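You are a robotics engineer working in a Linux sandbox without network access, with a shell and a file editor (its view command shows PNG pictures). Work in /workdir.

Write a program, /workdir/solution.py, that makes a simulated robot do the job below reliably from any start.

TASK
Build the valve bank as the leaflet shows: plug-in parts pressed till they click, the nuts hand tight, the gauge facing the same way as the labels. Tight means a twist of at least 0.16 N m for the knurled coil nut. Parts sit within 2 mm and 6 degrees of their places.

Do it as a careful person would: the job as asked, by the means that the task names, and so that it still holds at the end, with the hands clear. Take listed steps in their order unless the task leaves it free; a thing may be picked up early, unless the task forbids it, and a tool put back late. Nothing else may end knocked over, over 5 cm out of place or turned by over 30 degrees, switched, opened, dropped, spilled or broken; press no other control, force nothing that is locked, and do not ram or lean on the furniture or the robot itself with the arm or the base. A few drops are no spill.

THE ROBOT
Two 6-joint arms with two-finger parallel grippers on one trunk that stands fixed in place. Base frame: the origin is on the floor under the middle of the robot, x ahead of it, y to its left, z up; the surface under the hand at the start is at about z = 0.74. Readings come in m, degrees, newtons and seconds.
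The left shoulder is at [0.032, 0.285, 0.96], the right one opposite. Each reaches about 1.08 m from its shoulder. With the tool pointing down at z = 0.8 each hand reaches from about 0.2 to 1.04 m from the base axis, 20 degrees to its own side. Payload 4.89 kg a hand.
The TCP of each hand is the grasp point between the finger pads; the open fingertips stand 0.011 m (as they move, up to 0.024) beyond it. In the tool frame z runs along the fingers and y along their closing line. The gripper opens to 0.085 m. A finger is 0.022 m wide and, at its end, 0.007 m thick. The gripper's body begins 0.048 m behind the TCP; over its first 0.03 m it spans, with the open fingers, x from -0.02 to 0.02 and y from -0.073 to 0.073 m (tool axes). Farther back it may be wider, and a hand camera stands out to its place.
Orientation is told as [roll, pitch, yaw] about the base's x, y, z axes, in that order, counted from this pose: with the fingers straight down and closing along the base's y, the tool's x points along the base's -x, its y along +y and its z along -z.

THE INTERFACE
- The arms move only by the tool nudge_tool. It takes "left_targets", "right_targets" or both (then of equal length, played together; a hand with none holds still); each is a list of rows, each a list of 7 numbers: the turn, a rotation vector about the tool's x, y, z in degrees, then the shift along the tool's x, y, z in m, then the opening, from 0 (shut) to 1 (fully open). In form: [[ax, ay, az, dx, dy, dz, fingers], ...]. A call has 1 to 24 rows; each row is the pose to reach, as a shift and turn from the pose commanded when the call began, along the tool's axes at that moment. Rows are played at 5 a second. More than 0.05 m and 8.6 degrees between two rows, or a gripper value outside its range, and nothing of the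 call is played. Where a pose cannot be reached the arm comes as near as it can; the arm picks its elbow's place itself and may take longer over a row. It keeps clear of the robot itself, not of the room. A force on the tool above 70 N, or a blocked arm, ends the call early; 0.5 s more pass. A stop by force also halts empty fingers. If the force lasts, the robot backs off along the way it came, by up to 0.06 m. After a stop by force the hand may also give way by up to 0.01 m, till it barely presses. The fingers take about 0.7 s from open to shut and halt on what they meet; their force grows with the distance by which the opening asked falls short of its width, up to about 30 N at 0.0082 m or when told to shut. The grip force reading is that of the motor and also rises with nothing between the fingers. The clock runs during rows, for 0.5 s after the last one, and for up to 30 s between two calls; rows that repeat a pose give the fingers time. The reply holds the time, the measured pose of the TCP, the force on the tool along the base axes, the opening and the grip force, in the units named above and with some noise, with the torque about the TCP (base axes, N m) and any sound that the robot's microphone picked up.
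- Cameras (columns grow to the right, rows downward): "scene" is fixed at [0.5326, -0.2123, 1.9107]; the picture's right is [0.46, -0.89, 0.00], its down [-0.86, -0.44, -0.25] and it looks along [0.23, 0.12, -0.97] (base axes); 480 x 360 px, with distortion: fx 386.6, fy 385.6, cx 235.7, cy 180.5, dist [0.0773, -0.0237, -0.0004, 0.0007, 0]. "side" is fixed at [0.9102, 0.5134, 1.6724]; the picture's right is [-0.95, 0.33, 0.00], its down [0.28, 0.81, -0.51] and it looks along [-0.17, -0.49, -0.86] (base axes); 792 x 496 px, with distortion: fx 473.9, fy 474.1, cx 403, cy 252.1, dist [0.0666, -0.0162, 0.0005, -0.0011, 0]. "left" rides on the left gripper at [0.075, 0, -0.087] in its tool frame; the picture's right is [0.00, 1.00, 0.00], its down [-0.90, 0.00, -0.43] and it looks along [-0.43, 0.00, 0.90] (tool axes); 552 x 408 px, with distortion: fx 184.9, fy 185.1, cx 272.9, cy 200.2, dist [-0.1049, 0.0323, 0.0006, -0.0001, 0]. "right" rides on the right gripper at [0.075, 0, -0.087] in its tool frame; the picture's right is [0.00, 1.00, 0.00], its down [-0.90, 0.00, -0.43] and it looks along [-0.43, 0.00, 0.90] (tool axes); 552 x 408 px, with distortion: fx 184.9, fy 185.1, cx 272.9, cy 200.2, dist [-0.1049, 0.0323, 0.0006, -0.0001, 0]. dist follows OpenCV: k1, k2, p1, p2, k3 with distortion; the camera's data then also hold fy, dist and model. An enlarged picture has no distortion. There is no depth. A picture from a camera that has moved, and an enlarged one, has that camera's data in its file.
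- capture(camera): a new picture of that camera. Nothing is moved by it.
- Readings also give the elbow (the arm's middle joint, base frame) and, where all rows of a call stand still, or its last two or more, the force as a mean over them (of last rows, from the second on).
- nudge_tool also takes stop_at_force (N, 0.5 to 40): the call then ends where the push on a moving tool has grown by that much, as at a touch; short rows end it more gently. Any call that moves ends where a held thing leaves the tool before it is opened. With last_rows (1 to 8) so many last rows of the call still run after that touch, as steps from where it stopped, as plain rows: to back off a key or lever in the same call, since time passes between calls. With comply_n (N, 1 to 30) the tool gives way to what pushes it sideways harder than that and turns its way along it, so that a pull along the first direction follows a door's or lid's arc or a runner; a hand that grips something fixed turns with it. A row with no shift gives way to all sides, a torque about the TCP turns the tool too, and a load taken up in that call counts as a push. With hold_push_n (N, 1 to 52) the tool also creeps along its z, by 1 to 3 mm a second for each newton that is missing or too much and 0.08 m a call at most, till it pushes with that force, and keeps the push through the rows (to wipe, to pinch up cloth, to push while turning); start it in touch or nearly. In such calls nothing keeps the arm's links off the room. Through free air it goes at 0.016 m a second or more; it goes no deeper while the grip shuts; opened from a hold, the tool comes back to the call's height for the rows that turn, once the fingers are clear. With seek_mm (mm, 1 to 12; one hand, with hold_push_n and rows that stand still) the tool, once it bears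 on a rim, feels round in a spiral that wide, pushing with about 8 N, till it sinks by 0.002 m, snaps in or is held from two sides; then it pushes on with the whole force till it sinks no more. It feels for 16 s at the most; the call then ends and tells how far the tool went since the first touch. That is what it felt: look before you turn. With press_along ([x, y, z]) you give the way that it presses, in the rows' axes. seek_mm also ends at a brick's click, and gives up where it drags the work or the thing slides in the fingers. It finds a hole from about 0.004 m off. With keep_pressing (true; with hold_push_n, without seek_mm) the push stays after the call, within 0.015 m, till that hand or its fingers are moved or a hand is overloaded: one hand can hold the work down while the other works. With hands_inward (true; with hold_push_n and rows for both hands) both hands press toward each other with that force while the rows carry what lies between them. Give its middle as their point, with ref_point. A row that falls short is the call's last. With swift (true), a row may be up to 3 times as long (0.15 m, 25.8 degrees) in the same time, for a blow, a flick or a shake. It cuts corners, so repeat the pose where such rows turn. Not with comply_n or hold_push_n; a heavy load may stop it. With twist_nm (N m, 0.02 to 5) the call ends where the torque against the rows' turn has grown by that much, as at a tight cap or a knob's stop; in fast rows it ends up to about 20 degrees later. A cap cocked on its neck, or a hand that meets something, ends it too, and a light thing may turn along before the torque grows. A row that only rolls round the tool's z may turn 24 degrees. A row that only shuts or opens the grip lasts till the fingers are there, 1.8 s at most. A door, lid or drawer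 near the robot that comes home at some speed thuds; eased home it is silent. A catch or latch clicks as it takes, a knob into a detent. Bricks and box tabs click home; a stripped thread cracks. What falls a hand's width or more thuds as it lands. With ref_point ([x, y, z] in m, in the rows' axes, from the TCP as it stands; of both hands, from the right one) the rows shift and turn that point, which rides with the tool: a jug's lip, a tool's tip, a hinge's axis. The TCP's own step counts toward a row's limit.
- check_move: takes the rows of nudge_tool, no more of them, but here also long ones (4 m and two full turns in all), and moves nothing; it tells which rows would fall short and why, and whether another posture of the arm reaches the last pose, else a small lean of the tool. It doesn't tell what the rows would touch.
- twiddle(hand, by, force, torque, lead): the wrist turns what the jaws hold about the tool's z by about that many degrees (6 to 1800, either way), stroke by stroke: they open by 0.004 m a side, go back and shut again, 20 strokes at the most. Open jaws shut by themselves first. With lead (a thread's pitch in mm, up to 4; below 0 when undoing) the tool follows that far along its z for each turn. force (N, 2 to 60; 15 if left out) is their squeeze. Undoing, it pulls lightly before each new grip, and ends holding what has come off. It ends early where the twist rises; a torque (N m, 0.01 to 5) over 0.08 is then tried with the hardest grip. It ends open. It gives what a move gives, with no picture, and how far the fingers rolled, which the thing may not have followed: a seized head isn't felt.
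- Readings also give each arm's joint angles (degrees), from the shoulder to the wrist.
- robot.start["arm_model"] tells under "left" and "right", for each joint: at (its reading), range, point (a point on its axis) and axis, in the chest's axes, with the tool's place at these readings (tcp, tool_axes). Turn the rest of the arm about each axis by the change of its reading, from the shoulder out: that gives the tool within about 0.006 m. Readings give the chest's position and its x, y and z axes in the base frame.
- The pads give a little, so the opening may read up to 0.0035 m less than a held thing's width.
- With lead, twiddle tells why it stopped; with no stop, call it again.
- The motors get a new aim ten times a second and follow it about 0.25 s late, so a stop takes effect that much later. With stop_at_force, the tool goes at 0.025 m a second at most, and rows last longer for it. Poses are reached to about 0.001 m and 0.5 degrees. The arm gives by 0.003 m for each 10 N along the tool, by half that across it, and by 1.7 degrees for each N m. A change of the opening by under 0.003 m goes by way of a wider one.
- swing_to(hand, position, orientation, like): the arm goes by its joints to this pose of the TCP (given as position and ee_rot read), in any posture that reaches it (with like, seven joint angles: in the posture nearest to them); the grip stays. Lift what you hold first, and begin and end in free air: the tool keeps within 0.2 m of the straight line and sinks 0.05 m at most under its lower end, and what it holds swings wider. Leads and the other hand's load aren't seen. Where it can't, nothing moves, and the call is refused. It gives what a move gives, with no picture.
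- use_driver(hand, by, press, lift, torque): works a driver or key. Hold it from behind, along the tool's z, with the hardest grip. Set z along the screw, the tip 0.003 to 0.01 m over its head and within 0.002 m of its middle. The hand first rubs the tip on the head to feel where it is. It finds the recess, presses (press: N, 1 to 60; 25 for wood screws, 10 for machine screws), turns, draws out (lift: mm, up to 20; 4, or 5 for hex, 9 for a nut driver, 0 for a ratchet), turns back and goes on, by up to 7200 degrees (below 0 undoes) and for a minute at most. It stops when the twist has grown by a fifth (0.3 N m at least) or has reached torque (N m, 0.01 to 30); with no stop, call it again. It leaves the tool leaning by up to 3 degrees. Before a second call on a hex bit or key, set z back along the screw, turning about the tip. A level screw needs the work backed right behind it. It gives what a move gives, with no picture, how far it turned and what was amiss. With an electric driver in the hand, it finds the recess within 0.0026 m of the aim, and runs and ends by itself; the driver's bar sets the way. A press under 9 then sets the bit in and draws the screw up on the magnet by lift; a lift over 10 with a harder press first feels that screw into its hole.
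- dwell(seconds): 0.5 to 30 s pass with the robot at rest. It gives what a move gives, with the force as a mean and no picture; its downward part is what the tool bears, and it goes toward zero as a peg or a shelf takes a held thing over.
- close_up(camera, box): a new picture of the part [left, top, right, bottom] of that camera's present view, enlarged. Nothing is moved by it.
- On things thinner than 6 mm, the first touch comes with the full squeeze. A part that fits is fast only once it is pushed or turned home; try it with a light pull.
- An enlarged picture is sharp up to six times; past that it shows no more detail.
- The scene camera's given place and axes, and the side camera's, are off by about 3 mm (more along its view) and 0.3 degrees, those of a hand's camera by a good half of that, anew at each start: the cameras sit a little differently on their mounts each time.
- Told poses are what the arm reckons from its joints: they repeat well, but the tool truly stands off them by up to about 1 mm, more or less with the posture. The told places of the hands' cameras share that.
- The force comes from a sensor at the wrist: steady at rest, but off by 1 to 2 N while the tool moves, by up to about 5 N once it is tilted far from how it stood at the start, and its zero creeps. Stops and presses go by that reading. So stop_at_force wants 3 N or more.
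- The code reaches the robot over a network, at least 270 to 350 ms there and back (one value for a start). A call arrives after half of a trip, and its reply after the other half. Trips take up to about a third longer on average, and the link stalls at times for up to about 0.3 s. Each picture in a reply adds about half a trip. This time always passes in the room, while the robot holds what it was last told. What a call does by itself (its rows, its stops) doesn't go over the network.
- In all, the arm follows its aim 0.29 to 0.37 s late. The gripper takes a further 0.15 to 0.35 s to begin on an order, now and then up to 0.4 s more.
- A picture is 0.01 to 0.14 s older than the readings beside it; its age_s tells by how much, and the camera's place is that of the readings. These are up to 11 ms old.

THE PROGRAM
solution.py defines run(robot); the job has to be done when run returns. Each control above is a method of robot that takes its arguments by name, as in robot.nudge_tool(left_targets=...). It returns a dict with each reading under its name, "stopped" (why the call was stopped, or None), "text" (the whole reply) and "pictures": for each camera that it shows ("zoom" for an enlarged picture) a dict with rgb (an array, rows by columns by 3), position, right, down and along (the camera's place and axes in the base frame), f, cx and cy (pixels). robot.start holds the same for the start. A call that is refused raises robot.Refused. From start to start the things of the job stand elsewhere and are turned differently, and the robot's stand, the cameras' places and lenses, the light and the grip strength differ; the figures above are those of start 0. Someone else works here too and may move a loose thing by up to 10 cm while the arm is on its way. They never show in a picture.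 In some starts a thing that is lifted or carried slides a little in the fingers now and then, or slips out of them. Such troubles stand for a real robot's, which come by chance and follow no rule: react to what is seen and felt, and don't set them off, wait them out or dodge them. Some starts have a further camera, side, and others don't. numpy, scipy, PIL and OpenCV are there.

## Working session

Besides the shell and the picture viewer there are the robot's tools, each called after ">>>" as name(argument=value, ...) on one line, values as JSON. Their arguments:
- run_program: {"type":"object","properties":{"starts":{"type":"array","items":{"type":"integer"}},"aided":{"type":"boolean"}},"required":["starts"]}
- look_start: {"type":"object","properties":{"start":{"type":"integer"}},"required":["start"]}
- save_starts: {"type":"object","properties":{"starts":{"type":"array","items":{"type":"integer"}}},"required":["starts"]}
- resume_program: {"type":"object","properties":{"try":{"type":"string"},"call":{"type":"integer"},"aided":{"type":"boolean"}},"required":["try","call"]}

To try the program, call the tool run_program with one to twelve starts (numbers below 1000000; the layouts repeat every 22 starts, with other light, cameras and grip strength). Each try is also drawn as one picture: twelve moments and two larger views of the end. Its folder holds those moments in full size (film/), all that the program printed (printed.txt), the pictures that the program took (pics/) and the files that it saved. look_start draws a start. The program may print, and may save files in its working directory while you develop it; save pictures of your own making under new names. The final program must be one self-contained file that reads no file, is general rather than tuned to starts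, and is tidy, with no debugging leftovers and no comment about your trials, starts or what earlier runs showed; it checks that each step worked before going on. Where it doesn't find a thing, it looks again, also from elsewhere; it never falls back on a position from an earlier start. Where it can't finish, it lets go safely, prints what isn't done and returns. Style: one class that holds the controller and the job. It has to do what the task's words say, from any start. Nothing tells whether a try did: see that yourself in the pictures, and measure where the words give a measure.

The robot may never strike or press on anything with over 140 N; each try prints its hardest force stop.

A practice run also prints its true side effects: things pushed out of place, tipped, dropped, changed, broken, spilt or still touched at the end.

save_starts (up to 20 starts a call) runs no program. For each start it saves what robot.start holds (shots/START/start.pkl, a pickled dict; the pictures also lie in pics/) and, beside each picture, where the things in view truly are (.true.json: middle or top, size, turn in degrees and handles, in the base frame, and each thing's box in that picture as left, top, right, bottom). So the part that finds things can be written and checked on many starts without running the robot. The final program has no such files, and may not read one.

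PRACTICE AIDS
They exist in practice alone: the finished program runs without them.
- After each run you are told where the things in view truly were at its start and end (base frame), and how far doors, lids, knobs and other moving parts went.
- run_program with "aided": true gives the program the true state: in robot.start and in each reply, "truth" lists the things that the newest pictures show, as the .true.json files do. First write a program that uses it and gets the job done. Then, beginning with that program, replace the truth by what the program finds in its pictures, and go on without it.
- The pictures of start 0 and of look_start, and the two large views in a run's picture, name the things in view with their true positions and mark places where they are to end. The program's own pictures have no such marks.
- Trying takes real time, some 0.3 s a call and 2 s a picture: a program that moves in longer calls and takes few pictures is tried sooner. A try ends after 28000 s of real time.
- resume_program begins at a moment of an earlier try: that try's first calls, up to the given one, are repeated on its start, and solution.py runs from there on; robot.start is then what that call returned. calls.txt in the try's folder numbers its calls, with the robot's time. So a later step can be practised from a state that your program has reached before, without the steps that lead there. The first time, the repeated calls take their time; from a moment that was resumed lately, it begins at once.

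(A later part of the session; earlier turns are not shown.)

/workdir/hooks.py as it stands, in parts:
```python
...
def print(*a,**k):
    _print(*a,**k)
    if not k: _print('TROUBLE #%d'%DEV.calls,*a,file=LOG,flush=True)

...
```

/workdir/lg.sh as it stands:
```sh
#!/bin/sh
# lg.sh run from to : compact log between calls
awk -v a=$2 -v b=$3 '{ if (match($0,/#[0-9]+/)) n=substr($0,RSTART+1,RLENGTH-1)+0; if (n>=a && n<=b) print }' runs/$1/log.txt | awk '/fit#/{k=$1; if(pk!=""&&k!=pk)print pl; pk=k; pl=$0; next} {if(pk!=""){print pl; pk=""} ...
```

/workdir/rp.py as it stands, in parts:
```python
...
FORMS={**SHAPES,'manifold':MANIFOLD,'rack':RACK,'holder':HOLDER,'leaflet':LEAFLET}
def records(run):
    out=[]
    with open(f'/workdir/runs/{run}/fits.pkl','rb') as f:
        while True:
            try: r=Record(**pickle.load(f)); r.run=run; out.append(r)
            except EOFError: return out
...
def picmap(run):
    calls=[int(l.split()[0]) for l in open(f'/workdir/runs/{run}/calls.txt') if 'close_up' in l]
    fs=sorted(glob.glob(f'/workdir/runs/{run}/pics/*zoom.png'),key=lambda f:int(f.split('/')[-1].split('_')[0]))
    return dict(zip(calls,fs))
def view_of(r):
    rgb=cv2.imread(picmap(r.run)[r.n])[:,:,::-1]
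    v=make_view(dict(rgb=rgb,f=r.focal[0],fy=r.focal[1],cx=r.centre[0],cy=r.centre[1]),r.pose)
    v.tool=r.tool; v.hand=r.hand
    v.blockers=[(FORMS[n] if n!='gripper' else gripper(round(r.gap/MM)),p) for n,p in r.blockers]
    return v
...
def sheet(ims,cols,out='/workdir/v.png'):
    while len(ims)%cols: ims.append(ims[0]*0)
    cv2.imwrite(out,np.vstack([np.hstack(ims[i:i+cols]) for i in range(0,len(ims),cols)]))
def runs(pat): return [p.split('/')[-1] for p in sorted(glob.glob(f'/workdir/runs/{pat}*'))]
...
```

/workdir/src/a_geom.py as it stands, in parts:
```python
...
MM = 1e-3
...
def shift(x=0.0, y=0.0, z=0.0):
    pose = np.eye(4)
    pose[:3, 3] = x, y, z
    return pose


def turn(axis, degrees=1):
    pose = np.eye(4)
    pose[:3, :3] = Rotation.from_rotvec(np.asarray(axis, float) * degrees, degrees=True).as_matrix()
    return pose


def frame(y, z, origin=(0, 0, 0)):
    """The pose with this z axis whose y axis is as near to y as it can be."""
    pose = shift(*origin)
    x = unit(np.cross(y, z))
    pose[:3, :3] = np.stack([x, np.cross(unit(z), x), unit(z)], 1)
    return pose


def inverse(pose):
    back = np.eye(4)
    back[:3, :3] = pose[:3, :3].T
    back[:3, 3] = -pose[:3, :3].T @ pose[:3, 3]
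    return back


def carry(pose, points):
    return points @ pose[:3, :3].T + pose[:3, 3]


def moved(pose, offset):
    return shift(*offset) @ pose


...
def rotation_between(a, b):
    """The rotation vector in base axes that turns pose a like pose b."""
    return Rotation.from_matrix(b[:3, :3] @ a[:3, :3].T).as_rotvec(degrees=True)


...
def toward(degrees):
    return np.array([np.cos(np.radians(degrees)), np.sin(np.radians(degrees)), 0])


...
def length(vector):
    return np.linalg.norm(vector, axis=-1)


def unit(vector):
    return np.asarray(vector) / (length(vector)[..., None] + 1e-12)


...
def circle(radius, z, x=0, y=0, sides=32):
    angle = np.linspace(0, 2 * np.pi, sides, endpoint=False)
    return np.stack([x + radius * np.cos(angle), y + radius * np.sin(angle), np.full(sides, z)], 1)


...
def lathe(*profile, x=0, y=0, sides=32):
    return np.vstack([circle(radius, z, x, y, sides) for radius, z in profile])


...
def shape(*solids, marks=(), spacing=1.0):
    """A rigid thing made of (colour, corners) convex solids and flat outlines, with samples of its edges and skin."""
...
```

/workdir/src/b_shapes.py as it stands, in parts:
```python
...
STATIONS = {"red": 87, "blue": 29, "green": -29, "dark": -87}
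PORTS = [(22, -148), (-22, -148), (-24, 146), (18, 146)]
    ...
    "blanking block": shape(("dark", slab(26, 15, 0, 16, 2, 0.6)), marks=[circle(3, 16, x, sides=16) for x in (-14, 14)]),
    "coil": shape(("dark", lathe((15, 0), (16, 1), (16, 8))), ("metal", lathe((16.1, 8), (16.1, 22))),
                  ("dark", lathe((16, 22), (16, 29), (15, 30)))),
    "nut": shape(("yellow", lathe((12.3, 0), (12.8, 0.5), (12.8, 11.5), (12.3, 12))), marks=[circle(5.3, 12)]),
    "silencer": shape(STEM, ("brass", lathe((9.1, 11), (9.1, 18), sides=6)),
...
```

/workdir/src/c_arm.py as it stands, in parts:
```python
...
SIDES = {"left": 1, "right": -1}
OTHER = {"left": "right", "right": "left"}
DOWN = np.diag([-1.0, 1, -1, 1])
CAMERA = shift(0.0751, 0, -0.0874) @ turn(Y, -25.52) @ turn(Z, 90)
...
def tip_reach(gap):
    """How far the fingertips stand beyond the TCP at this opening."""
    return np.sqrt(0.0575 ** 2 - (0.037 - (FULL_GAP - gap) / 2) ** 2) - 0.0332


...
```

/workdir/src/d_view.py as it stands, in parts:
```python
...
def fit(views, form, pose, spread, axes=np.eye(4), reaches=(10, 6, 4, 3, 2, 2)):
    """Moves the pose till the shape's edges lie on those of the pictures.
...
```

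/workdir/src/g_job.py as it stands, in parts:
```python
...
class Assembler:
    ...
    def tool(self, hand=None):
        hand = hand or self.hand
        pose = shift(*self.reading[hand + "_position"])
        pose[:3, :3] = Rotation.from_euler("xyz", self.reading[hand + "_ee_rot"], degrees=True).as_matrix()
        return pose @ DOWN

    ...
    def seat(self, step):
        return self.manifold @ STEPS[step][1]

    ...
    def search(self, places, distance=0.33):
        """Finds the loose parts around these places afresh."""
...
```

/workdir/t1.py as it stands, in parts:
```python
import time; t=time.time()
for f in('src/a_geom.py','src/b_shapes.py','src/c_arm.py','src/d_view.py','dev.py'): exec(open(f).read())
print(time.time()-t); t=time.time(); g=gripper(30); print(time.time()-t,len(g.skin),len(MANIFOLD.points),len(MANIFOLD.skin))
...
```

```bash
cd /workdir && export OMP_NUM_THREADS=1 OPENBLAS_NUM_THREADS=1 && python3 - <<'E'
import re
p='src/b_shapes.py'; s=open(p).read()
s=s.replace('''    "coil": shape(("dark", lathe((15, 0), (16, 1), (16, 8))), ("metal", lathe((16.1, 8), (16.1, 22))),
                  ("dark", lathe((16, 22), (16, 29), (15, 30)))),
    "nut": shape(("yellow", lathe((12.3, 0), (12.8, 0.5), (12.8, 11.5), (12.3, 12))), marks=[circle(5.3, 12)]),''','''    "coil": shape(("dark", lathe((15, 0), (16, 1), (16, 8.5))), ("metal", lathe((16.15, 8.5), (16.15, 21))),
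                  ("dark", lathe((16, 21), (16, 29), (15, 30)))),
    "nut": shape(("yellow", lathe((12.55, 0), (13.15, 0.6), (13.15, 11.4), (12.55, 12))), marks=[circle(5.4, 12)]),''')
open(p,'w').write(s)
E
cat > s1.py <<'E'
from rp import *
for run in runs('016'):
    for r in records(run):
        if 'misfit' in r.who and r.name!='manifold':
            v=view_of(r); form=FORMS[r.name]; out=[]
            for h in (0,3,6,9):
                T,q=fit([v],form,moved(r.start,h*MM*Z),(0.6,0.6,0.8,0.5,0.5,2),reaches=(5,4,3,2,2))
                d=(carry(T,form.middle)-carry(r.start,form.middle))*1000
                out.append('%.2f(%.1f,%.1f)'%(q,length(d[:2]),d[2]))
                if h==0: yaw=rotation_between(r.start,T)[2]
            print(run[9:],r.n,r.name[:9].ljust(9),*out,'yaw %.1f'%yaw)
E
python3 s1.py
```

```text
0 82 gasket    1.00(0.9,0.1) 0.99(1.2,0.9) 0.43(1.5,5.0) 0.25(0.3,8.6) yaw 0.2
0 108 gasket    1.00(0.9,0.1) 0.99(1.2,0.8) 0.43(1.6,4.9) 0.26(0.5,8.5) yaw -0.1
0 138 gasket    1.00(0.8,0.2) 0.99(1.2,0.9) 0.44(1.6,4.7) 0.26(0.8,8.4) yaw 0.1
0 202 red valve 0.91(0.5,0.1) 0.90(0.3,0.6) 0.43(0.6,5.4) 0.39(0.3,8.6) yaw 0.3
0 233 blue valv 0.90(0.3,0.1) 0.91(0.5,0.6) 0.48(0.6,5.2) 0.35(0.8,9.1) yaw -0.1
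0 264 green val 0.88(0.1,-0.1) 0.86(0.2,0.4) 0.45(0.5,5.8) 0.41(0.2,8.5) yaw 0.1
0 285 blanking  0.93(0.2,0.3) 0.93(0.3,0.7) 0.07(0.2,5.7) 0.07(0.2,8.8) yaw -0.0
0 308 coil      0.95(0.2,0.3) 0.96(0.2,0.6) 0.47(0.5,7.1) 0.51(0.4,8.6) yaw 0.2
0 326 coil      0.96(0.6,0.4) 0.96(0.5,0.8) 0.24(0.6,6.1) 0.54(0.6,8.8) yaw 0.9
0 362 coil      0.96(0.4,0.2) 0.94(0.2,0.9) 0.51(0.7,6.9) 0.50(0.2,8.8) yaw -0.1
0 466 nut       0.81(0.3,0.5) 0.88(0.8,2.0) 0.25(0.2,5.7) 0.29(0.1,8.9) yaw -0.1
0 561 nut       0.86(0.0,0.2) 0.87(0.9,1.8) 0.22(0.2,6.1) 0.28(0.1,8.9) yaw 0.1
0 653 nut       0.84(0.3,0.3) 0.29(0.2,3.1) 0.20(0.3,6.1) 0.33(0.5,9.4) yaw -0.1
0 674 silencer  0.97(0.2,0.4) 0.85(0.6,1.9) 0.40(0.5,6.3) 0.32(0.3,8.9) yaw -0.6
0 693 silencer  0.88(0.1,0.2) 0.89(0.6,1.3) 0.29(0.2,6.2) 0.33(0.4,8.6) yaw 0.5
0 724 coupling  0.87(0.6,0.1) 0.39(0.3,2.8) 0.23(0.3,6.0) 0.26(0.5,9.4) yaw -0.3
0 750 gauge     0.97(0.2,0.3) 0.31(0.4,3.0) 0.36(0.8,5.7) 0.21(0.4,8.9) yaw 0.1
12 51 gasket    1.00(0.5,0.2) 1.00(0.8,1.0) 0.43(1.0,4.1) 0.28(0.9,8.7) yaw 0.0
12 69 gasket    1.00(0.6,0.1) 1.00(0.9,0.8) 0.43(1.3,5.0) 0.23(0.6,8.9) yaw -0.1
12 86 gasket    1.00(0.1,0.3) 1.00(0.4,1.1) 0.52(1.0,5.4) 0.41(1.8,7.8) yaw 0.0
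12 102 gasket    0.99(0.3,0.2) 0.99(0.6,1.0) 0.41(1.1,5.1) 0.25(0.9,8.7) yaw 0.0
12 133 red valve 0.91(0.8,-0.3) 0.87(0.2,0.4) 0.45(0.2,5.0) 0.41(0.4,8.5) yaw 0.4
12 162 blue valv 0.84(0.6,-0.3) 0.85(0.3,0.4) 0.48(0.6,5.5) 0.38(0.4,8.6) yaw -0.1
12 194 green val 0.89(1.0,-0.2) 0.87(0.3,0.5) 0.48(0.4,6.7) 0.44(0.1,7.9) yaw -0.2
12 220 blanking  0.91(0.0,0.3) 0.90(0.3,0.8) 0.25(0.6,4.2) 0.08(0.0,8.9) yaw -0.4
12 238 coil      0.95(0.2,0.1) 0.96(0.4,0.6) 0.53(0.3,6.7) 0.54(0.4,8.5) yaw 0.2
12 257 coil      0.95(0.5,-0.1) 0.85(0.1,1.0) 0.52(0.7,7.3) 0.51(0.2,8.8) yaw 0.0
12 277 coil      0.96(0.2,-0.0) 0.95(0.2,0.6) 0.48(0.5,7.2) 0.50(0.5,8.8) yaw -0.3
13 51 gasket    0.99(0.3,0.3) 0.83(0.6,0.9) 0.44(1.0,4.4) 0.27(0.8,8.3) yaw 0.2
13 68 gasket    1.00(0.9,0.1) 0.85(1.1,0.6) 0.29(0.9,5.5) 0.32(0.9,8.3) yaw -0.0
13 248 red valve 0.86(0.4,-0.4) 0.88(0.8,0.6) 0.49(0.7,5.0) 0.36(0.6,8.0) yaw -0.0
13 279 blue valv 0.91(0.2,-0.1) 0.91(0.5,0.4) 0.48(0.5,5.0) 0.37(0.7,9.2) yaw 0.1
13 317 green val 0.91(0.3,-0.4) 0.89(0.2,0.4) 0.46(0.6,5.1) 0.37(0.4,7.7) yaw -0.3
13 357 blanking  0.95(0.0,0.3) 0.95(0.2,0.7) 0.20(0.7,5.1) 0.12(0.0,9.0) yaw 0.1
13 381 coil      0.94(0.5,0.1) 0.96(0.4,0.5) 0.48(0.8,7.1) 0.47(0.5,8.7) yaw 0.3
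13 404 coil      0.97(0.4,0.2) 0.97(0.2,0.5) 0.51(0.7,7.3) 0.51(0.3,8.8) yaw -0.6
13 423 coil      0.97(0.1,0.1) 0.95(0.3,0.6) 0.52(0.3,7.4) 0.53(0.6,8.6) yaw -0.0
13 505 nut       0.82(0.1,0.4) 0.86(0.8,1.9) 0.30(0.3,5.8) 0.39(0.1,8.8) yaw -0.0
13 507 nut       0.81(0.1,0.4) 0.87(0.8,1.9) 0.27(0.4,6.2) 0.36(0.1,8.8) yaw 0.1
13 509 nut       0.83(0.1,0.3) 0.86(0.8,1.9) 0.25(0.2,6.0) 0.33(0.2,8.9) yaw 0.0
13 575 nut       0.28(0.2,0.1) 0.34(0.2,3.2) 0.34(0.3,6.6) 0.37(0.5,8.6) yaw 0.0
13 577 nut       0.34(0.2,0.5) 0.42(0.8,2.6) 0.38(0.3,5.9) 0.38(0.5,8.6) yaw 0.1
13 579 nut       0.31(0.1,0.4) 0.32(0.3,3.1) 0.37(0.3,6.0) 0.35(0.5,8.5) yaw 0.1
13 700 nut       0.33(0.1,0.1) 0.33(0.5,3.1) 0.31(0.3,6.0) 0.44(0.1,9.2) yaw -0.1
13 702 nut       0.35(0.2,0.1) 0.35(0.3,3.1) 0.33(0.4,6.1) 0.38(0.3,9.0) yaw -0.1
13 704 nut       0.30(0.2,0.3) 0.31(0.4,3.1) 0.36(0.4,6.1) 0.39(0.2,9.1) yaw 0.1
13 800 silencer  0.95(0.0,0.3) 0.90(0.5,1.8) 0.37(0.3,6.2) 0.36(0.3,8.8) yaw 0.0
13 810 silencer  0.96(0.0,0.3) 0.97(0.6,2.0) 0.46(0.4,6.1) 0.40(0.5,8.4) yaw -0.1
13 831 silencer  0.89(0.1,0.2) 0.89(0.6,1.4) 0.35(0.2,6.1) 0.29(0.2,9.0) yaw -0.1
13 840 silencer  0.94(0.2,0.3) 0.96(0.7,1.9) 0.46(0.4,6.0) 0.33(0.1,8.7) yaw -0.5
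13 869 coupling  0.85(0.4,0.2) 0.87(0.9,1.6) 0.27(0.4,6.1) 0.27(0.6,9.6) yaw -0.2
13 898 gauge     0.97(0.3,0.4) 0.42(0.4,3.1) 0.42(0.4,5.5) 0.32(0.2,8.8) yaw -0.7
21 55 gasket    1.00(0.2,0.1) 0.98(0.3,0.9) 0.41(0.9,5.3) 0.26(0.8,8.4) yaw -0.4
21 73 gasket    1.00(0.8,-0.2) 0.98(1.1,0.7) 0.26(0.4,5.8) 0.30(0.5,8.6) yaw 0.1
21 92 gasket    1.00(0.7,-0.2) 0.99(1.1,0.6) 0.45(1.6,4.8) 0.26(0.9,8.4) yaw 0.3
21 111 gasket    1.00(0.7,-0.0) 0.99(1.0,0.8) 0.43(1.4,5.1) 0.31(0.8,8.7) yaw 0.3
21 151 red valve 0.85(0.2,0.2) 0.83(0.6,0.7) 0.49(0.5,4.4) 0.36(0.4,8.3) yaw -0.2
21 183 blue valv 0.92(0.1,-0.6) 0.90(0.2,0.0) 0.58(0.9,4.2) 0.30(0.2,7.9) yaw 0.1
21 210 green val 0.88(0.2,-0.5) 0.87(0.2,-0.0) 0.52(0.2,5.2) 0.38(0.1,8.2) yaw -0.2
21 233 blanking  0.90(0.1,0.1) 0.90(0.2,0.4) 0.13(0.1,6.1) 0.28(0.4,10.1) yaw -0.2
21 253 coil      0.93(0.2,0.1) 0.91(0.3,0.8) 0.51(0.3,7.1) 0.52(0.4,8.8) yaw 0.3
21 273 coil      0.96(0.5,-0.1) 0.95(0.3,0.4) 0.51(0.6,7.4) 0.50(0.4,8.7) yaw -0.1
21 299 coil      0.97(0.3,-0.1) 0.98(0.4,0.4) 0.51(0.3,7.5) 0.50(0.6,8.4) yaw 0.6
21 382 nut       0.85(0.1,0.2) 0.83(0.9,1.9) 0.28(0.1,5.9) 0.34(0.2,9.1) yaw 0.1
21 466 nut       0.86(0.6,0.8) 0.87(0.3,2.3) 0.29(0.2,5.9) 0.25(0.1,9.2) yaw 0.1
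21 468 nut       0.85(0.6,0.8) 0.88(0.3,2.3) 0.28(0.1,6.0) 0.24(0.1,9.1) yaw 0.0
21 470 nut       0.86(0.7,0.9) 0.87(0.1,2.4) 0.31(0.1,6.1) 0.28(0.3,9.3) yaw 0.1
21 721 nut       0.82(0.1,0.5) 0.87(0.7,1.9) 0.33(0.4,5.6) 0.26(0.0,9.0) yaw -0.1
21 723 nut       0.83(0.1,0.5) 0.85(0.8,1.9) 0.26(0.4,5.6) 0.27(0.3,9.2) yaw -0.1
21 725 nut       0.82(0.1,0.5) 0.88(0.7,1.9) 0.30(0.4,5.7) 0.30(0.0,9.0) yaw -0.1
3 52 gasket    0.98(0.4,-0.5) 0.92(1.0,0.6) 0.45(1.7,4.5) 0.27(0.8,8.1) yaw -0.2
3 71 gasket    1.00(0.2,-0.4) 0.62(0.5,0.9) 0.41(1.0,5.2) 0.28(0.8,8.4) yaw -0.1
3 88 gasket    1.00(0.3,-0.5) 0.68(0.6,0.8) 0.43(1.1,5.2) 0.29(0.8,8.4) yaw -0.0
3 108 gasket    1.00(0.2,-0.3) 0.98(0.6,0.8) 0.44(1.1,5.2) 0.30(0.8,8.5) yaw 0.3
3 136 red valve 0.77(0.3,-0.7) 0.76(0.7,-0.0) 0.44(0.4,4.5) 0.29(0.5,9.6) yaw -0.3
3 169 blue valv 0.82(0.9,-0.6) 0.79(0.4,0.2) 0.45(0.5,5.3) 0.35(0.5,8.9) yaw -0.0
3 200 green val 0.89(1.1,-0.3) 0.87(0.4,0.5) 0.48(0.7,6.2) 0.44(0.5,9.4) yaw -0.4
3 254 coil      0.97(0.7,-0.3) 0.89(0.4,0.5) 0.50(0.7,7.1) 0.47(0.3,8.6) yaw -0.2
3 272 coil      0.93(0.2,0.1) 0.89(0.6,1.0) 0.50(0.3,7.3) 0.53(0.7,8.5) yaw 0.7
3 310 coil      0.95(0.5,-0.2) 0.86(0.5,0.8) 0.47(0.7,6.9) 0.47(0.6,8.8) yaw 0.1
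3 419 nut       0.80(0.4,-0.3) 0.21(0.5,2.4) 0.15(0.4,6.8) 0.22(0.5,8.9) yaw 0.1
3 506 nut       0.72(0.2,0.1) 0.31(0.5,2.8) 0.21(0.5,5.7) 0.34(0.4,9.5) yaw -0.1
3 610 nut       0.79(0.1,0.1) 0.31(0.6,2.7) 0.22(0.3,5.8) 0.25(0.3,8.7) yaw 0.0
3 632 silencer  0.95(0.1,0.1) 0.89(0.5,1.6) 0.35(0.3,6.2) 0.34(0.5,8.5) yaw 0.6
3 659 silencer  0.83(0.2,0.2) 0.81(0.3,0.8) 0.34(0.3,6.3) 0.33(0.3,7.9) yaw -0.2
3 691 coupling  0.76(0.1,0.1) 0.37(0.4,3.3) 0.37(0.4,5.5) 0.27(0.3,9.0) yaw -0.1
5 55 gasket    1.00(0.7,0.3) 0.99(1.0,1.1) 0.42(1.1,3.9) 0.29(0.8,8.6) yaw -0.3
5 75 gasket    1.00(0.8,0.1) 0.99(1.1,0.9) 0.47(1.5,4.9) 0.27(0.5,8.5) yaw -0.1
5 93 gasket    1.00(0.5,0.2) 0.99(0.8,1.0) 0.42(1.3,5.1) 0.26(0.7,8.4) yaw -0.1
5 111 gasket    1.00(0.6,0.3) 0.99(0.9,1.0) 0.52(1.3,5.1) 0.28(0.4,8.6) yaw -0.5
5 139 red valve 0.89(0.2,-0.2) 0.89(0.6,0.5) 0.41(0.6,5.4) 0.39(0.2,7.8) yaw -0.3
5 165 blue valv 0.90(0.5,-0.1) 0.91(0.1,0.8) 0.43(0.5,5.1) 0.40(0.2,7.7) yaw -0.2
5 197 green val 0.91(1.1,-0.5) 0.86(0.5,0.2) 0.43(0.6,5.7) 0.40(0.4,8.3) yaw -0.1
5 233 blanking  0.89(0.1,0.3) 0.92(0.2,0.6) 0.08(0.2,5.7) 0.07(0.1,8.8) yaw -0.0
5 252 coil      0.96(0.5,0.1) 0.95(0.1,0.9) 0.50(0.7,7.2) 0.51(0.0,8.8) yaw -0.2
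5 274 coil      0.95(0.7,0.7) 0.93(0.4,1.4) 0.78(1.0,3.6) 0.52(0.5,9.2) yaw 0.2
5 295 coil      0.96(0.2,-0.2) 0.94(0.3,0.5) 0.51(0.4,7.1) 0.52(0.5,8.4) yaw 0.2
5 384 nut       0.84(0.5,0.3) 0.86(0.9,2.0) 0.28(0.7,5.8) 0.28(0.3,9.5) yaw 0.1
5 386 nut       0.85(0.6,0.2) 0.86(1.0,2.0) 0.27(0.6,5.7) 0.31(0.3,9.5) yaw 0.1
5 388 nut       0.83(0.6,0.2) 0.86(1.0,1.9) 0.28(0.7,5.7) 0.29(0.3,9.5) yaw 0.1
5 513 nut       0.31(0.4,0.3) 0.39(0.1,3.1) 0.35(0.2,6.2) 0.36(0.4,9.1) yaw 0.0
5 598 nut       0.77(0.4,0.4) 0.88(0.8,1.9) 0.29(0.4,5.4) 0.32(0.5,9.3) yaw 0.1
5 600 nut       0.77(0.5,0.3) 0.86(0.9,1.9) 0.28(0.4,5.5) 0.32(0.4,9.2) yaw 0.1
5 602 nut       0.77(0.5,0.3) 0.86(0.9,1.9) 0.30(0.4,5.5) 0.37(0.6,9.1) yaw 0.1
5 1223 silencer  0.95(0.1,0.3) 0.92(0.6,1.8) 0.37(0.4,6.2) 0.37(0.4,8.6) yaw 0.0
5 1272 silencer  0.92(0.2,0.3) 0.85(0.6,1.6) 0.33(0.3,6.2) 0.33(0.3,8.8) yaw 0.1
5 1299 coupling  0.37(0.4,0.1) 0.72(0.5,3.1) 0.73(1.3,5.1) 0.32(0.6,9.0) yaw -0.0
5 1307 coupling  0.75(0.4,0.5) 0.87(0.8,2.8) 0.47(0.3,5.6) 0.35(0.2,8.9) yaw -0.8
5 1317 coupling  0.81(0.4,0.4) 0.87(0.9,2.5) 0.40(0.2,5.9) 0.37(0.1,8.7) yaw 0.3
5 1410 gauge     0.99(0.3,0.4) 0.43(0.1,3.0) 0.44(0.8,5.8) 0.27(0.5,8.7) yaw 0.1
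```

```bash
cd /workdir && ./lg.sh 016_start13 788 812 150; echo; for r in 0 3 5 12 13 21; do grep -c "pop" runs/016_start$r/log.txt; done; grep "pop" runs/016_start*/log.txt | sed 's/  */ /g' | cut -c1-170
```

```text
 #788 1634s rise<take<advance r [692.7 -349.6 829.4] [0.2 0.3 -5.2] F [0.4 0. -0.1] Tz 0.03 gap 14.8 20.9 
 #789 1637s travel<bring<enter r [873.5 -319.1 829.3] [-0.1 0.4 -0.1] F [0.1 0.1 0.4] Tz 0.04 gap 14.8 20.9 
 #790 1638s move<settle<travel r [872.7 -317.8 827.8] [0.2 -0.2 0.3] F [0.2 -0.1 0.4] Tz 0.04 gap 14.8 20.8 
 fit#791 silencer 0.84 [872.1 -318. 782.9] d [0.1 -0. -0.1] [-0.1 0. 0. ]
 fit#792 manifold 0.90 [850.2 -170.1 768.5] d [-1.1 -0.8 0.5] [0. -0. -0.1]
 #793 1641s move<enter<install r [872.7 -317.8 815.2] [-0.3 0.5 -0.2] F [0. 0.4 0.3] Tz 0.06 gap 14.8 20.9 
 #794 1644s move<lower<feel_down r [873.2 -318.5 802.8] [0.3 0.4 -0.2] F [0. 1. 2.3] Tz 0.04 gap 14.8 20.9 
 #795 1646s press<install<advance r [873. -318.1 801.8] [0.3 0.4 -0.2] F [-0.3 0.3 5.4] Tz 0.06 gap 14.8 20.8 snap 
 #796 1647s move<relieve<let_go r [873. -318.1 801.8] [0.3 0.4 -0.2] F [0.3 0.3 3. ] Tz 0.05 gap 14.8 21.0 
 #797 1648s fingers<let_go<install r [872.7 -318.4 801.1] [0.3 0.4 0.3] F [0.3 0.1 0.7] Tz 0.03 gap 26.9 0.0 pop 
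 #798 1650s rise<let_go<install r [872.8 -318.5 845.9] [0.3 0.4 0.3] F [0.1 -0.1 0.4] Tz 0.03 gap 26.9 0.0 
 fit#799 manifold 0.94 [850. -169.9 768.7] d [-1.3 1.3 0.7] [0. -0. -0.1]
 fit#800 silencer 0.95 [871.7 -317.9 758.1] d [-0. -0. 0.4] [0. 0.3 0. ]
MISFIT silencer 0.4 ['snap', 'pop']
 #801 1654s fingers<travel<press_on_top r [872.8 -318.4 845.9] [0.3 0.4 0.3] F [0. 0.3 0.2] Tz 0.02 gap 0.0 16.9 
 #802 1656s travel<press_on_top<secure r [872.6 -318.5 869.7] [-0.2 0.1 29.7] F [0.5 0.4 0.3] Tz 0.03 gap 0.0 17.0 
 fit#803 manifold 1.00 [850.3 -170. 768.6] d [-1.1 -0.7 0.6] [0. -0. -0.2]
 #804 1658s move<settle<press_on_top r [871.9 -317.4 869. ] [0.1 -0.3 30.2] F [0.3 -0.1 0.7] Tz 0.04 gap 0.0 16.8 
 #805 1659s move<settle<press_on_top r [871.9 -318.2 869.8] [-0.2 0.1 29.6] F [0.5 0. 0.3] Tz 0.03 gap 0.0 16.8 
 #806 1665s move<lower<press_on_top r [872.1 -317.9 824.4] [-0.2 0.1 30.1] F [0.2 0.4 1.7] Tz 0.04 gap 0.0 16.2 snap STOP24 
 #807 1667s press_on_top<secure<install r [872.1 -317.8 824.3] [-0.4 -0.1 30.1] F [-8.3 0. 30.2] Tz 0.04 gap 0.0 11.4 
 #808 1669s rise<press_on_top<secure r [872.4 -318.1 852.9] [-0.2 0.1 30.1] F [-0.1 0.1 0.1] Tz 0.02 gap 0.0 17.6 
 fit#809 manifold 1.00 [850.1 -170. 768.7] d [-1.2 1.2 0.7] [0. -0. -0.1]
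 fit#810 silencer 0.96 [871.8 -318.1 759.1] d [-0.3 -0.2 -3.5] [0.3 -0.5 -0.1]
MISFIT silencer 1.5 ['snap', 'pop', 'snap']
TAKE after #810 silencer right [941.3 -273.1 740. ] -> [828.5 -318.3 757. ] seat tilt 6>6 w15 slack 6.0 6.0 cost 1.14 1
 #811 1672s fingers<travel<take r [872.4 -318.2 853. ] [0.2 -0.2 30.1] F [-0.2 0.3 0.3] Tz 0.03 gap 26.9 0.1 
 #812 1675s travel<take<advance r [939.6 -274.1 828.7] [-0.1 -5.6 32.7] F [0.2 -0.1 0.5] Tz 0.05 gap 26.9 0.0 

0
0
0
1
6
0
runs/016_start12/log.txt: #297 507s move<enter<install r [849. -83.2 879.6] [-0.3 -0.5 14.9] F [ 0.2 -0.4 1.3] Tz 0.02 gap 25.9 22.0 pop 
runs/016_start13/log.txt: #797 1648s fingers<let_go<install r [ 872.7 -318.4 801.1] [0.3 0.4 0.3] F [0.3 0.1 0.7] Tz 0.03 gap 26.9 0.0 pop 
runs/016_start13/log.txt:MISFIT silencer 0.4 ['snap', 'pop']
runs/016_start13/log.txt:MISFIT silencer 1.5 ['snap', 'pop', 'snap']
runs/016_start13/log.txt: #828 1697s fingers<let_go<install r [ 826.1 -318. 800.8] [ 0.3 -6.3 -0.1] F [0.1 0. 0.3] Tz 0.04 gap 26.9 0.1 pop 
runs/016_start13/log.txt:MISFIT silencer 0.9 ['snap', 'pop']
runs/016_start13/log.txt:MISFIT silencer 1.4 ['snap', 'pop', 'snap']
```

```bash
cd /workdir && export OMP_NUM_THREADS=1 OPENBLAS_NUM_THREADS=1 && cat > s2.py <<'E'
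from rp import *
from collections import defaultdict
D=defaultdict(list)
for run in runs('016'):
    for r in records(run):
        if r.who[:2]==['seen_in_hand','take'] or (r.who[0]=='best_of' and 'seen_in_hand' in r.who and 'take' in r.who):
            v=view_of(r); form=FORMS[r.name]
            T,q=fit([v],form,r.start,r.spread,r.axes,r.reaches)
            now,first=(unit(carry(p,form.hull)-v.eye) for p in (T,r.start))
            D[r.name.split()[-1]].append((length(now-first).mean()*1000,q,(rotation_between(r.start,T)@r.tool[:3,1])))
for k,a in D.items():
    a=np.array(a); print(k,len(a),'ang',np.sort(a[:,0])[[len(a)//2,-3,-2,-1]],'share',np.sort(a[:,1])[[0,1,len(a)//2]],'roty',np.sort(abs(a[:,2]))[[len(a)//2,-2,-1]])
E
python3 s2.py; for r in 0 3 5 12 13 21; do echo -n "$r: "; grep "^TAKE\|fingers<take" runs/016_start$r/log.txt | awk '/^TAKE/{printf "%s", substr($4,1,1); next} {printf ". "}'; echo; done
```

```text
block 7 ang [1.41 2.18 3.1  3.39] share [0.93 0.94 0.95] roty [0.12 0.19 0.68]
gasket 26 ang [1.89 4.58 5.94 9.85] share [0.81 0.83 0.94] roty [0.12 0.28 0.43]
valve 18 ang [ 3.64  6.5   8.01 12.95] share [0.79 0.79 0.85] roty [0.54 1.31 1.58]
coil 20 ang [1.87 3.16 3.21 7.23] share [0.9  0.91 0.96] roty [0.28 0.59 0.64]
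nut 25 ang [2.08 4.28 4.54 4.64] share [0.87 0.87 0.95] roty [0.84 1.7  1.88]
silencer 9 ang [ 1.71  2.28  3.27 10.76] share [0.73 0.73 0.82] roty [0.34 0.5  5.6 ]
coupling 4 ang [1.94 1.46 1.94 3.1 ] share [0.79 0.81 0.82] roty [0.23 0.23 0.28]
gauge 4 ang [3.29 1.59 3.29 3.32] share [0.96 0.98 0.99] roty [1.04 1.04 1.34]
0: b. g. g. gg. gg. ggggr. b. g. b. c. c. c. c. n. n. n. ss. ss. cc. g. 
3: g. g. g. g. r. b. g. c. c. c. c. n. n. n. n. ss. ss. cc. ggg
5: g. g. g. g. r. b. g. b. b. c. c. c. n. n. n. n. n. ss. ss. ss. cc. ccccg. g. 
12: g. g. g. g. r. b. g. b. c. c. c. n. n. n. 
13: g. g. g. g. g. g. g. r. b. g. bb. c. c. c. n. n. n. n. ss. s. cc. g. 
21: g. g. g. g. r. b. g. b. c. c. c. n. n. n. n. n. n. 
```

```bash
cd /workdir && export OMP_NUM_THREADS=1 OPENBLAS_NUM_THREADS=1 && cat > s3.py <<'E'
from rp import *
ims=[]
for run in runs('016'):
    rs=[r for r in records(run) if r.name=='blanking block' and 'examine' in r.who]
    for r in rs[:1]+rs[2:3]:
        ims.append(cv2.imread(picmap(run)[r.n]))
sheet(ims[:6],3)
E
python3 s3.py; grep -n "70 N\|force on the tool [a-z]* *[0-9]\|blocked" runs/016_start13/log.txt | grep -v changed | cut -c1-220 | head
```

```text
(no output)
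```

View /workdir/v.png

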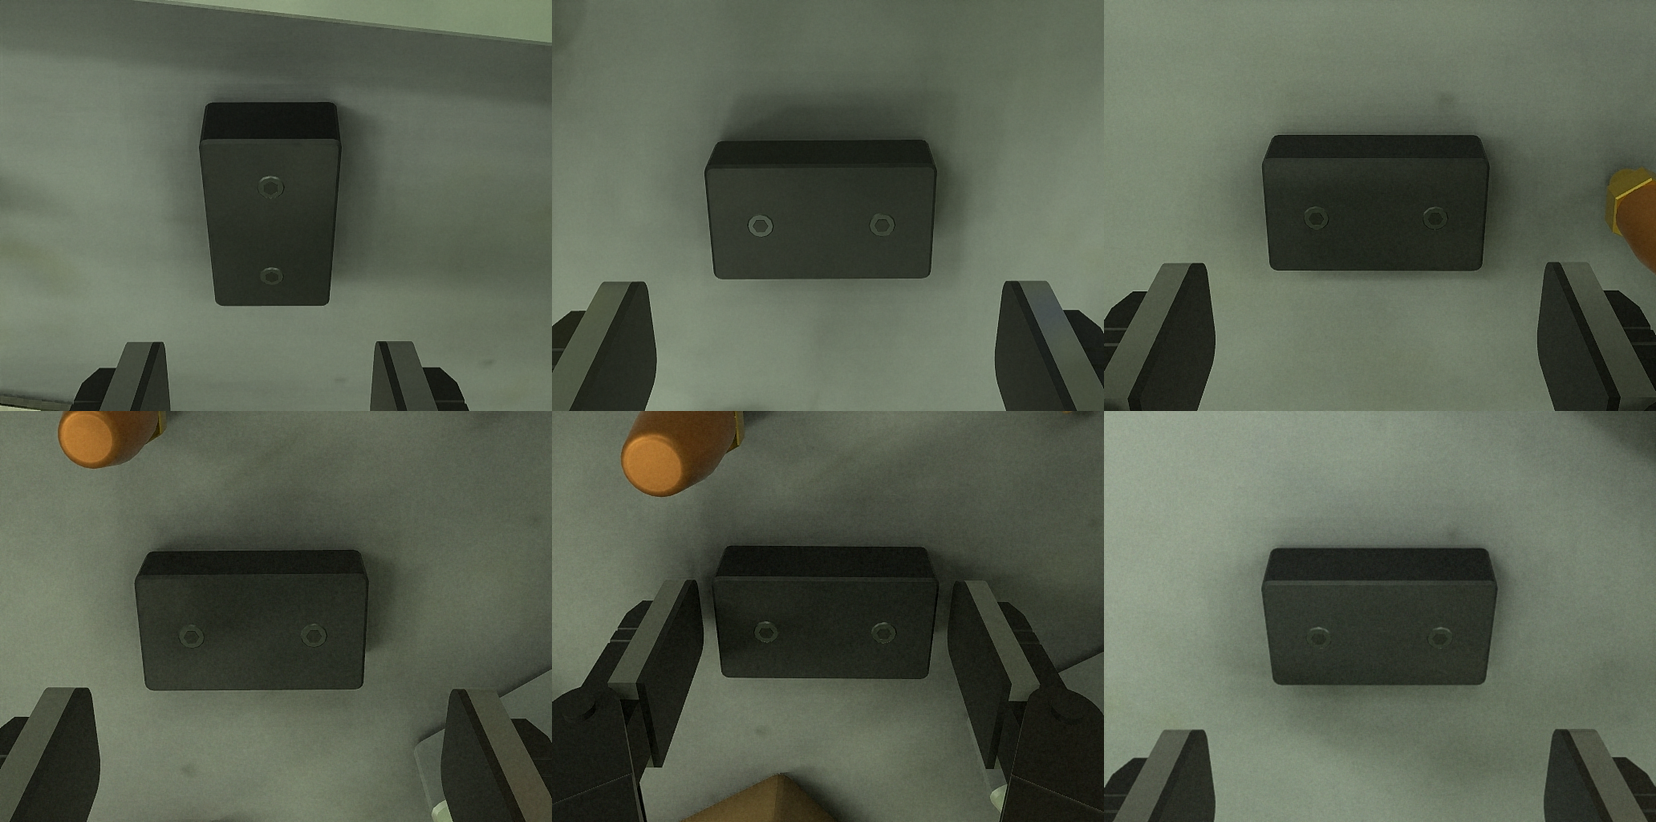

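```bash
cd /workdir && mkdir -p old/src_016 && cp src/* hooks.py old/src_016/ && cat > src/c_kinds.py <<'E'


# ---------------------------------------------------------------- how the parts lie and how they are held

def grips(closings, width, point, reach, leans, cost=0, aside=0, approach=-Z, sink=0):
    """Ways to hold a part, as tool poses in its frame.

    The fingers close along one of the closings on the point and reach so far beyond it. They come along the approach,
    leaning about the closing line; a leaning finger's lower corner is moved aside, toward the point. With sink, they
    go so much deeper if they can, till they brush what the part lies on.
    """
    made = []
    for closing, lean in product([way * closing for closing in closings for way in (1, -1)],
                                 sorted({way * lean for lean in leans for way in (1, -1)})):
        centre = frame(closing, approach, point * MM) @ turn(Y, lean)
        offset = shift(aside * MM * np.clip(lean / 20, -1, 1), 0, reach * MM - tip_reach(width * MM))
        made.append(Record(pose=centre @ offset, centre=centre, width=width * MM, cost=cost, sink=sink * MM))
    return made


def squared(pose, grip):
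    """A part's pose in the tool frame once the closing fingers have centred it and set it square between them."""
    centre = inverse(grip.pose) @ grip.centre
    error = inverse(centre) @ pose @ grip.centre
    kept = shift(error[0, 3], 0, error[2, 3]) @ turn(Y, rotation_between(np.eye(4), error)[1])
    return centre @ kept @ inverse(grip.centre)


def gasket_grips():
    spans = [(Y, 32, 0 * X, 0), (X, 54, 0 * X, 0.4), (Y, 32, 15 * X, 0.6), (Y, 32, -15 * X, 0.6),
             (X, 54, 9 * Y, 0.8), (X, 54, -9 * Y, 0.8)]
    return [grip for closing, width, point, cost in spans for height, extra, sink in ((4.1, 0, 0), (5.7, 1.5, 1.2))
            for grip in grips([closing], width, point + height * Z, 5.1, LEANS, cost + extra, 5.9, sink=sink)]


def block_grips():
    spans = [(Y, 30, 0 * X, 0), (X, 52, 0 * X, 0), (Y, 30, 17 * X, 1), (Y, 30, -17 * X, 1),
             (X, 52, 9 * Y, 1), (X, 52, -9 * Y, 1)]
    return [grip for closing, width, point, cost in spans
            for grip in grips([closing], width, point + 9 * Z, 5, LEANS + (135, 180), cost, 6)]


def valve_grips():
    return (grips([Y], 30, 19 * Z, 7, LEANS) + grips([Y], 30, 22 * Z, 6, LEANS[:3], 0.15)
            + grips([Y], 30, 13 * Z, 7, (90,), 0.5) + grips([X], 72, 15 * Z, 6, LEANS + (90,), 1)
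            + grips(ROUND, 10, 45 * Z, 6, LEANS, 1))


def stem_grips(width, height):
    return (grips(ROUND, width, height * Z, 7, LEANS[:3]) + grips(ROUND, width, height * Z, 5, LEANS[3:5])
            + grips(ROUND, width, (height + 1) * Z, 4, LEANS[5:], 0.3)
            + grips(ROUND, width, (height + 2) * Z, 4.5, (36, 45, 135), 0.4, -6.5)
            + grips(ROUND, width, (height - 2) * Z, 4.5, (90,), 0.6))


def gauge_grips():
    centre, diameters = 2.8 * X + 42 * Z, [turn(X, slope)[:3, 1] for slope in (0, 15, -15, 25, -25, 35, -35)]
    steep = [turn(X, slope)[:3, 1] for slope in (50, -50, 65, -65)]
    return (grips(diameters, 41.8, centre, 5, (0, 12, 24, 36, 45, 54), approach=X)
            + grips(diameters, 41.8, centre, 5, (0, 24, 36, 45, 54), approach=-X)
            + grips(steep, 41.8, centre, 5, (0, 24, 45), 0.5, approach=X)
            + grips(steep, 41.8, centre, 5, (0, 24, 45), 0.5, approach=-X)
            + grips([X], 21.8, centre, 8, LEANS + (65, 90))
            + grips([Z], 62.9, 31.4 * Z, 6, (0, 12, 24, 36, 45), 0.5, approach=X))


def nut_grips(leans):
    return grips(ROUND, NUT_WIDTH / MM, 7.5 * Z, 4.5, leans, aside=6.5)


def kind_of_part(paints, rests, symmetry, entry, top, ways, clicks=True, reversible=False):
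    """What the job needs to know of a kind of part.

    rests: each side on which it may lie, with the angle after which it looks the same again as it turns on the bench.
    symmetry: that angle at its seat. entry: how high above its seat it begins to go on. top: the height of its top
    and the opening of the fingers that press on it. ways: its grips. A reversible part fits either way up.
    """
    return Record(paints=paints, rests=rests, symmetry=symmetry, entry=entry * MM, top=top, grips=ways, clicks=clicks,
                  reversible=reversible)


ROUND = [toward(angle) for angle in range(0, 180, 15)]
LEANS = (0, 6, 12, 20, 28, 36, 45, 54)
STANDS, FLAT, LIES = (-Z, 1), (-Z, 180), (Y, 360)
NUT_WIDTH = 26 * MM
KINDS = {
    "gasket": kind_of_part(["orange"], [FLAT], 180, 11, (3, 0), gasket_grips(), clicks=False, reversible=True),
    **{colour + " valve": kind_of_part([colour], [FLAT, LIES], 180, 8, (26, 14), valve_grips())
       for colour in ("red", "blue", "green")},
    "blanking block": kind_of_part(["dark"], [FLAT, LIES, (X, 360)], 180, 8, (16, 0), block_grips()),
    "coil": kind_of_part(["dark"], [STANDS, LIES], 15, 41, (30, 14), grips(ROUND, 32, 18 * Z, 7, LEANS),
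                         clicks=False, reversible=True),
    "nut": kind_of_part(["yellow"], [STANDS, LIES], 15, 11, (12, 8), nut_grips(LEANS), clicks=False, reversible=True),
    "silencer": kind_of_part(["orange"], [STANDS, LIES], 60, 11, (43, 0), stem_grips(14.9, 27)),
    "coupling": kind_of_part(["red"], [STANDS, LIES, (Z, 1)], 60, 11, (35.7, 0), stem_grips(14.7, 28.5)),
    "gauge": kind_of_part(["white", "dark"], [(X, 360), (-X, 360), ((0, 0.91, -0.42), 360), ((0, -0.91, -0.42), 360)],
                          360, 11, (62.9, 0), gauge_grips()),
}
STEPS = [(kind, shift(x * MM, y * MM, z * MM) @ turn(Z, yaw)) for kinds, places, z, yaw in [
    (["gasket"] * 4, [(0, y) for y in STATIONS.values()], 0, 0),
    (["red valve", "blue valve", "green valve", "blanking block"], [(0, y) for y in STATIONS.values()], 3, 0),
    (["coil"] * 3, [(0, y) for y in STATIONS.values()], 29, 0),
    (["nut"] * 3, [(0, y) for y in STATIONS.values()], 59, 0),
    (["silencer", "silencer", "coupling"], PORTS[:3], -11, 30),
    (["gauge"], PORTS[3:], -11, 0)] for kind, (x, y) in zip(kinds, places)]
E
python3 - <<'E'
p='/workdir/src/c_arm.py'; s=open(p).read()
s=s.replace('OTHER = {"left": "right", "right": "left"}\n','').rstrip('\n')+'\n'
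open(p,'w').write('\n\n'+s.lstrip('\n'))
for n in ('a_geom','b_shapes','d_view','e_find','f_plan'):
    p=f'/workdir/src/{n}.py'; s=open(p).read().strip('\n')+'\n'
    open(p,'w').write(s if n=='a_geom' else '\n\n'+s)
E
tail -n 3 src/a_geom.py; head -n 5 src/b_shapes.py; tail -n 5 src/e_find.py; head -n 5 src/f_plan.py; grep -n "twist\|72" runs/016_start13/printed.txt | head -3; awk '{for(i=1;i<=NF;i++) if($i=="F"){print}}' runs/016_start13/log.txt | python3 -c "
import sys,re
for l in sys.stdin:
    m=re.search(r'F \[([^\]]*)\]',l); f=[float(x) for x in m.group(1).split()]
    if max(map(abs,f))>26 or ('stopped' in l and 'changed' not in l): print(re.sub(' +',' ',l)[:230].rstrip())"
```

```text
        leaves = np.where(rate >= 0, crossing, 1).min(1)
        hidden |= np.maximum(enters, 0) < np.minimum(leaves, 1)
    return hidden


# ---------------------------------------------------------------- the things of the job

STEM = ("brass", lathe((2.9, 0), (3.9, 1.2), (3.9, 11)))
            if part.merit > least and part.kind in wanted and all(
                    overlap(*things_of([part]), other) < 1.4 * MM for other in fixed + things_of(parts)):
                parts.append(part)
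                wanted.remove(part.kind)
    return parts


# ---------------------------------------------------------------- keeping clear of things

Trouble = RuntimeError
 #77 144s travel<bring<enter r [ 850.7 -199.5 818.3] [-0.3 0.1 0. ] F [-0.1 0.2 0.7] Tz 0.02 gap 0.0 15.3 stopped in row 8 (right hand): the held thing left the tool; the comma
 #210 368s travel<bring<enter r [ 850.5 -257.6 822. ] [0. 0.3 0.1] F [ 0.1 -0.2 0.2] Tz 0.03 gap 0.0 15.1 stopped in row 10 (right hand): the held thing left the tool; the comm
 #304 541s enter<install<advance r [ 846.4 -198.2 812.1] [ -0.3 -12.3 -0.1] F [ 1. -0.2 0.7] Tz 0.06 gap 30.0 21.1 stopped in row 3 (right hand): it sank and bears again, or is held fro
 #353 634s enter<install<advance r [ 849.9 -256.7 795.8] [ 0.1 0.7 90.1] F [ 0.8 -0.3 1.7] Tz 0.05 gap 51.9 21.4 snap stopped in row 3 (right hand): it sank and bears again, or is held fro
 #600 1185s move<settle<enter r [851.7 -82.8 876.4] [ -0.5 -12.3 14.8] F [-5.6 -2.4 30.5] Tz 0.02 gap 26.1 21.2
 #601 1186s move<settle<enter r [851.8 -83.1 876.3] [ -0.4 -12.1 15.1] F [-6.4 -3.3 44.9] Tz -0.02 gap 26.1 21.1
 #602 1188s move<settle<enter r [851.8 -83.1 876.2] [ -0.5 -12.3 15.1] F [-6.8 -5.7 57.7] Tz 0.04 gap 26.1 20.5
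 #610 1197s move<settle<enter r [851.9 -82.9 876.3] [ -0.5 -12.3 15. ] F [-6.5 -2.8 37.4] Tz 0.05 gap 26.1 21.0
 #611 1198s move<settle<enter r [851.8 -83.1 876.3] [ -0.4 -12.6 15.1] F [-7.7 -3.8 55.2] Tz -0.07 gap 26.1 21.5
 #612 1200s move<settle<enter r [853.2 -82.7 876.3] [ -0.9 -12.3 15.2] F [-2.1 -0.2 5.5] Tz 0.05 gap 26.1 20.7 stopped in row 1 (right hand): the force on the tool passed its limit
 #623 1229s move<settle<enter r [852.4 -82.8 875.8] [ -0.9 -12.4 15.4] F [-1.1 -4.3 33. ] Tz 0.02 gap 26.1 21.8
 #624 1230s move<settle<enter r [852.5 -83.1 875.8] [ -0.5 -12.5 15. ] F [-1.2 -5.7 50. ] Tz 0.09 gap 26.1 20.7
 #625 1231s move<settle<enter r [852.7 -83. 875.7] [ -0.5 -12.3 15. ] F [-3.7 -8.2 66. ] Tz 0.14 gap 26.1 20.4
 #807 1667s press_on_top<secure<install r [ 872.1 -317.8 824.3] [-0.4 -0.1 30.1] F [-8.3 0. 30.2] Tz 0.04 gap 0.0 11.4
 #837 1715s press_on_top<secure<install r [ 827.7 -317.5 824.2] [-0.3 -0.1 30.5] F [-8.9 -0.4 31. ] Tz 0.05 gap 0.0 10.7
 #894 1811s enter<install<advance r [856.3 -20.6 807.8] [-41.9 -46.8 32.9] F [-0.2 -2.4 -3.8] Tz 0.56 gap 41.7 20.3 snap stopped in row 3 (right hand): it sank and bears again, or is held fro
```

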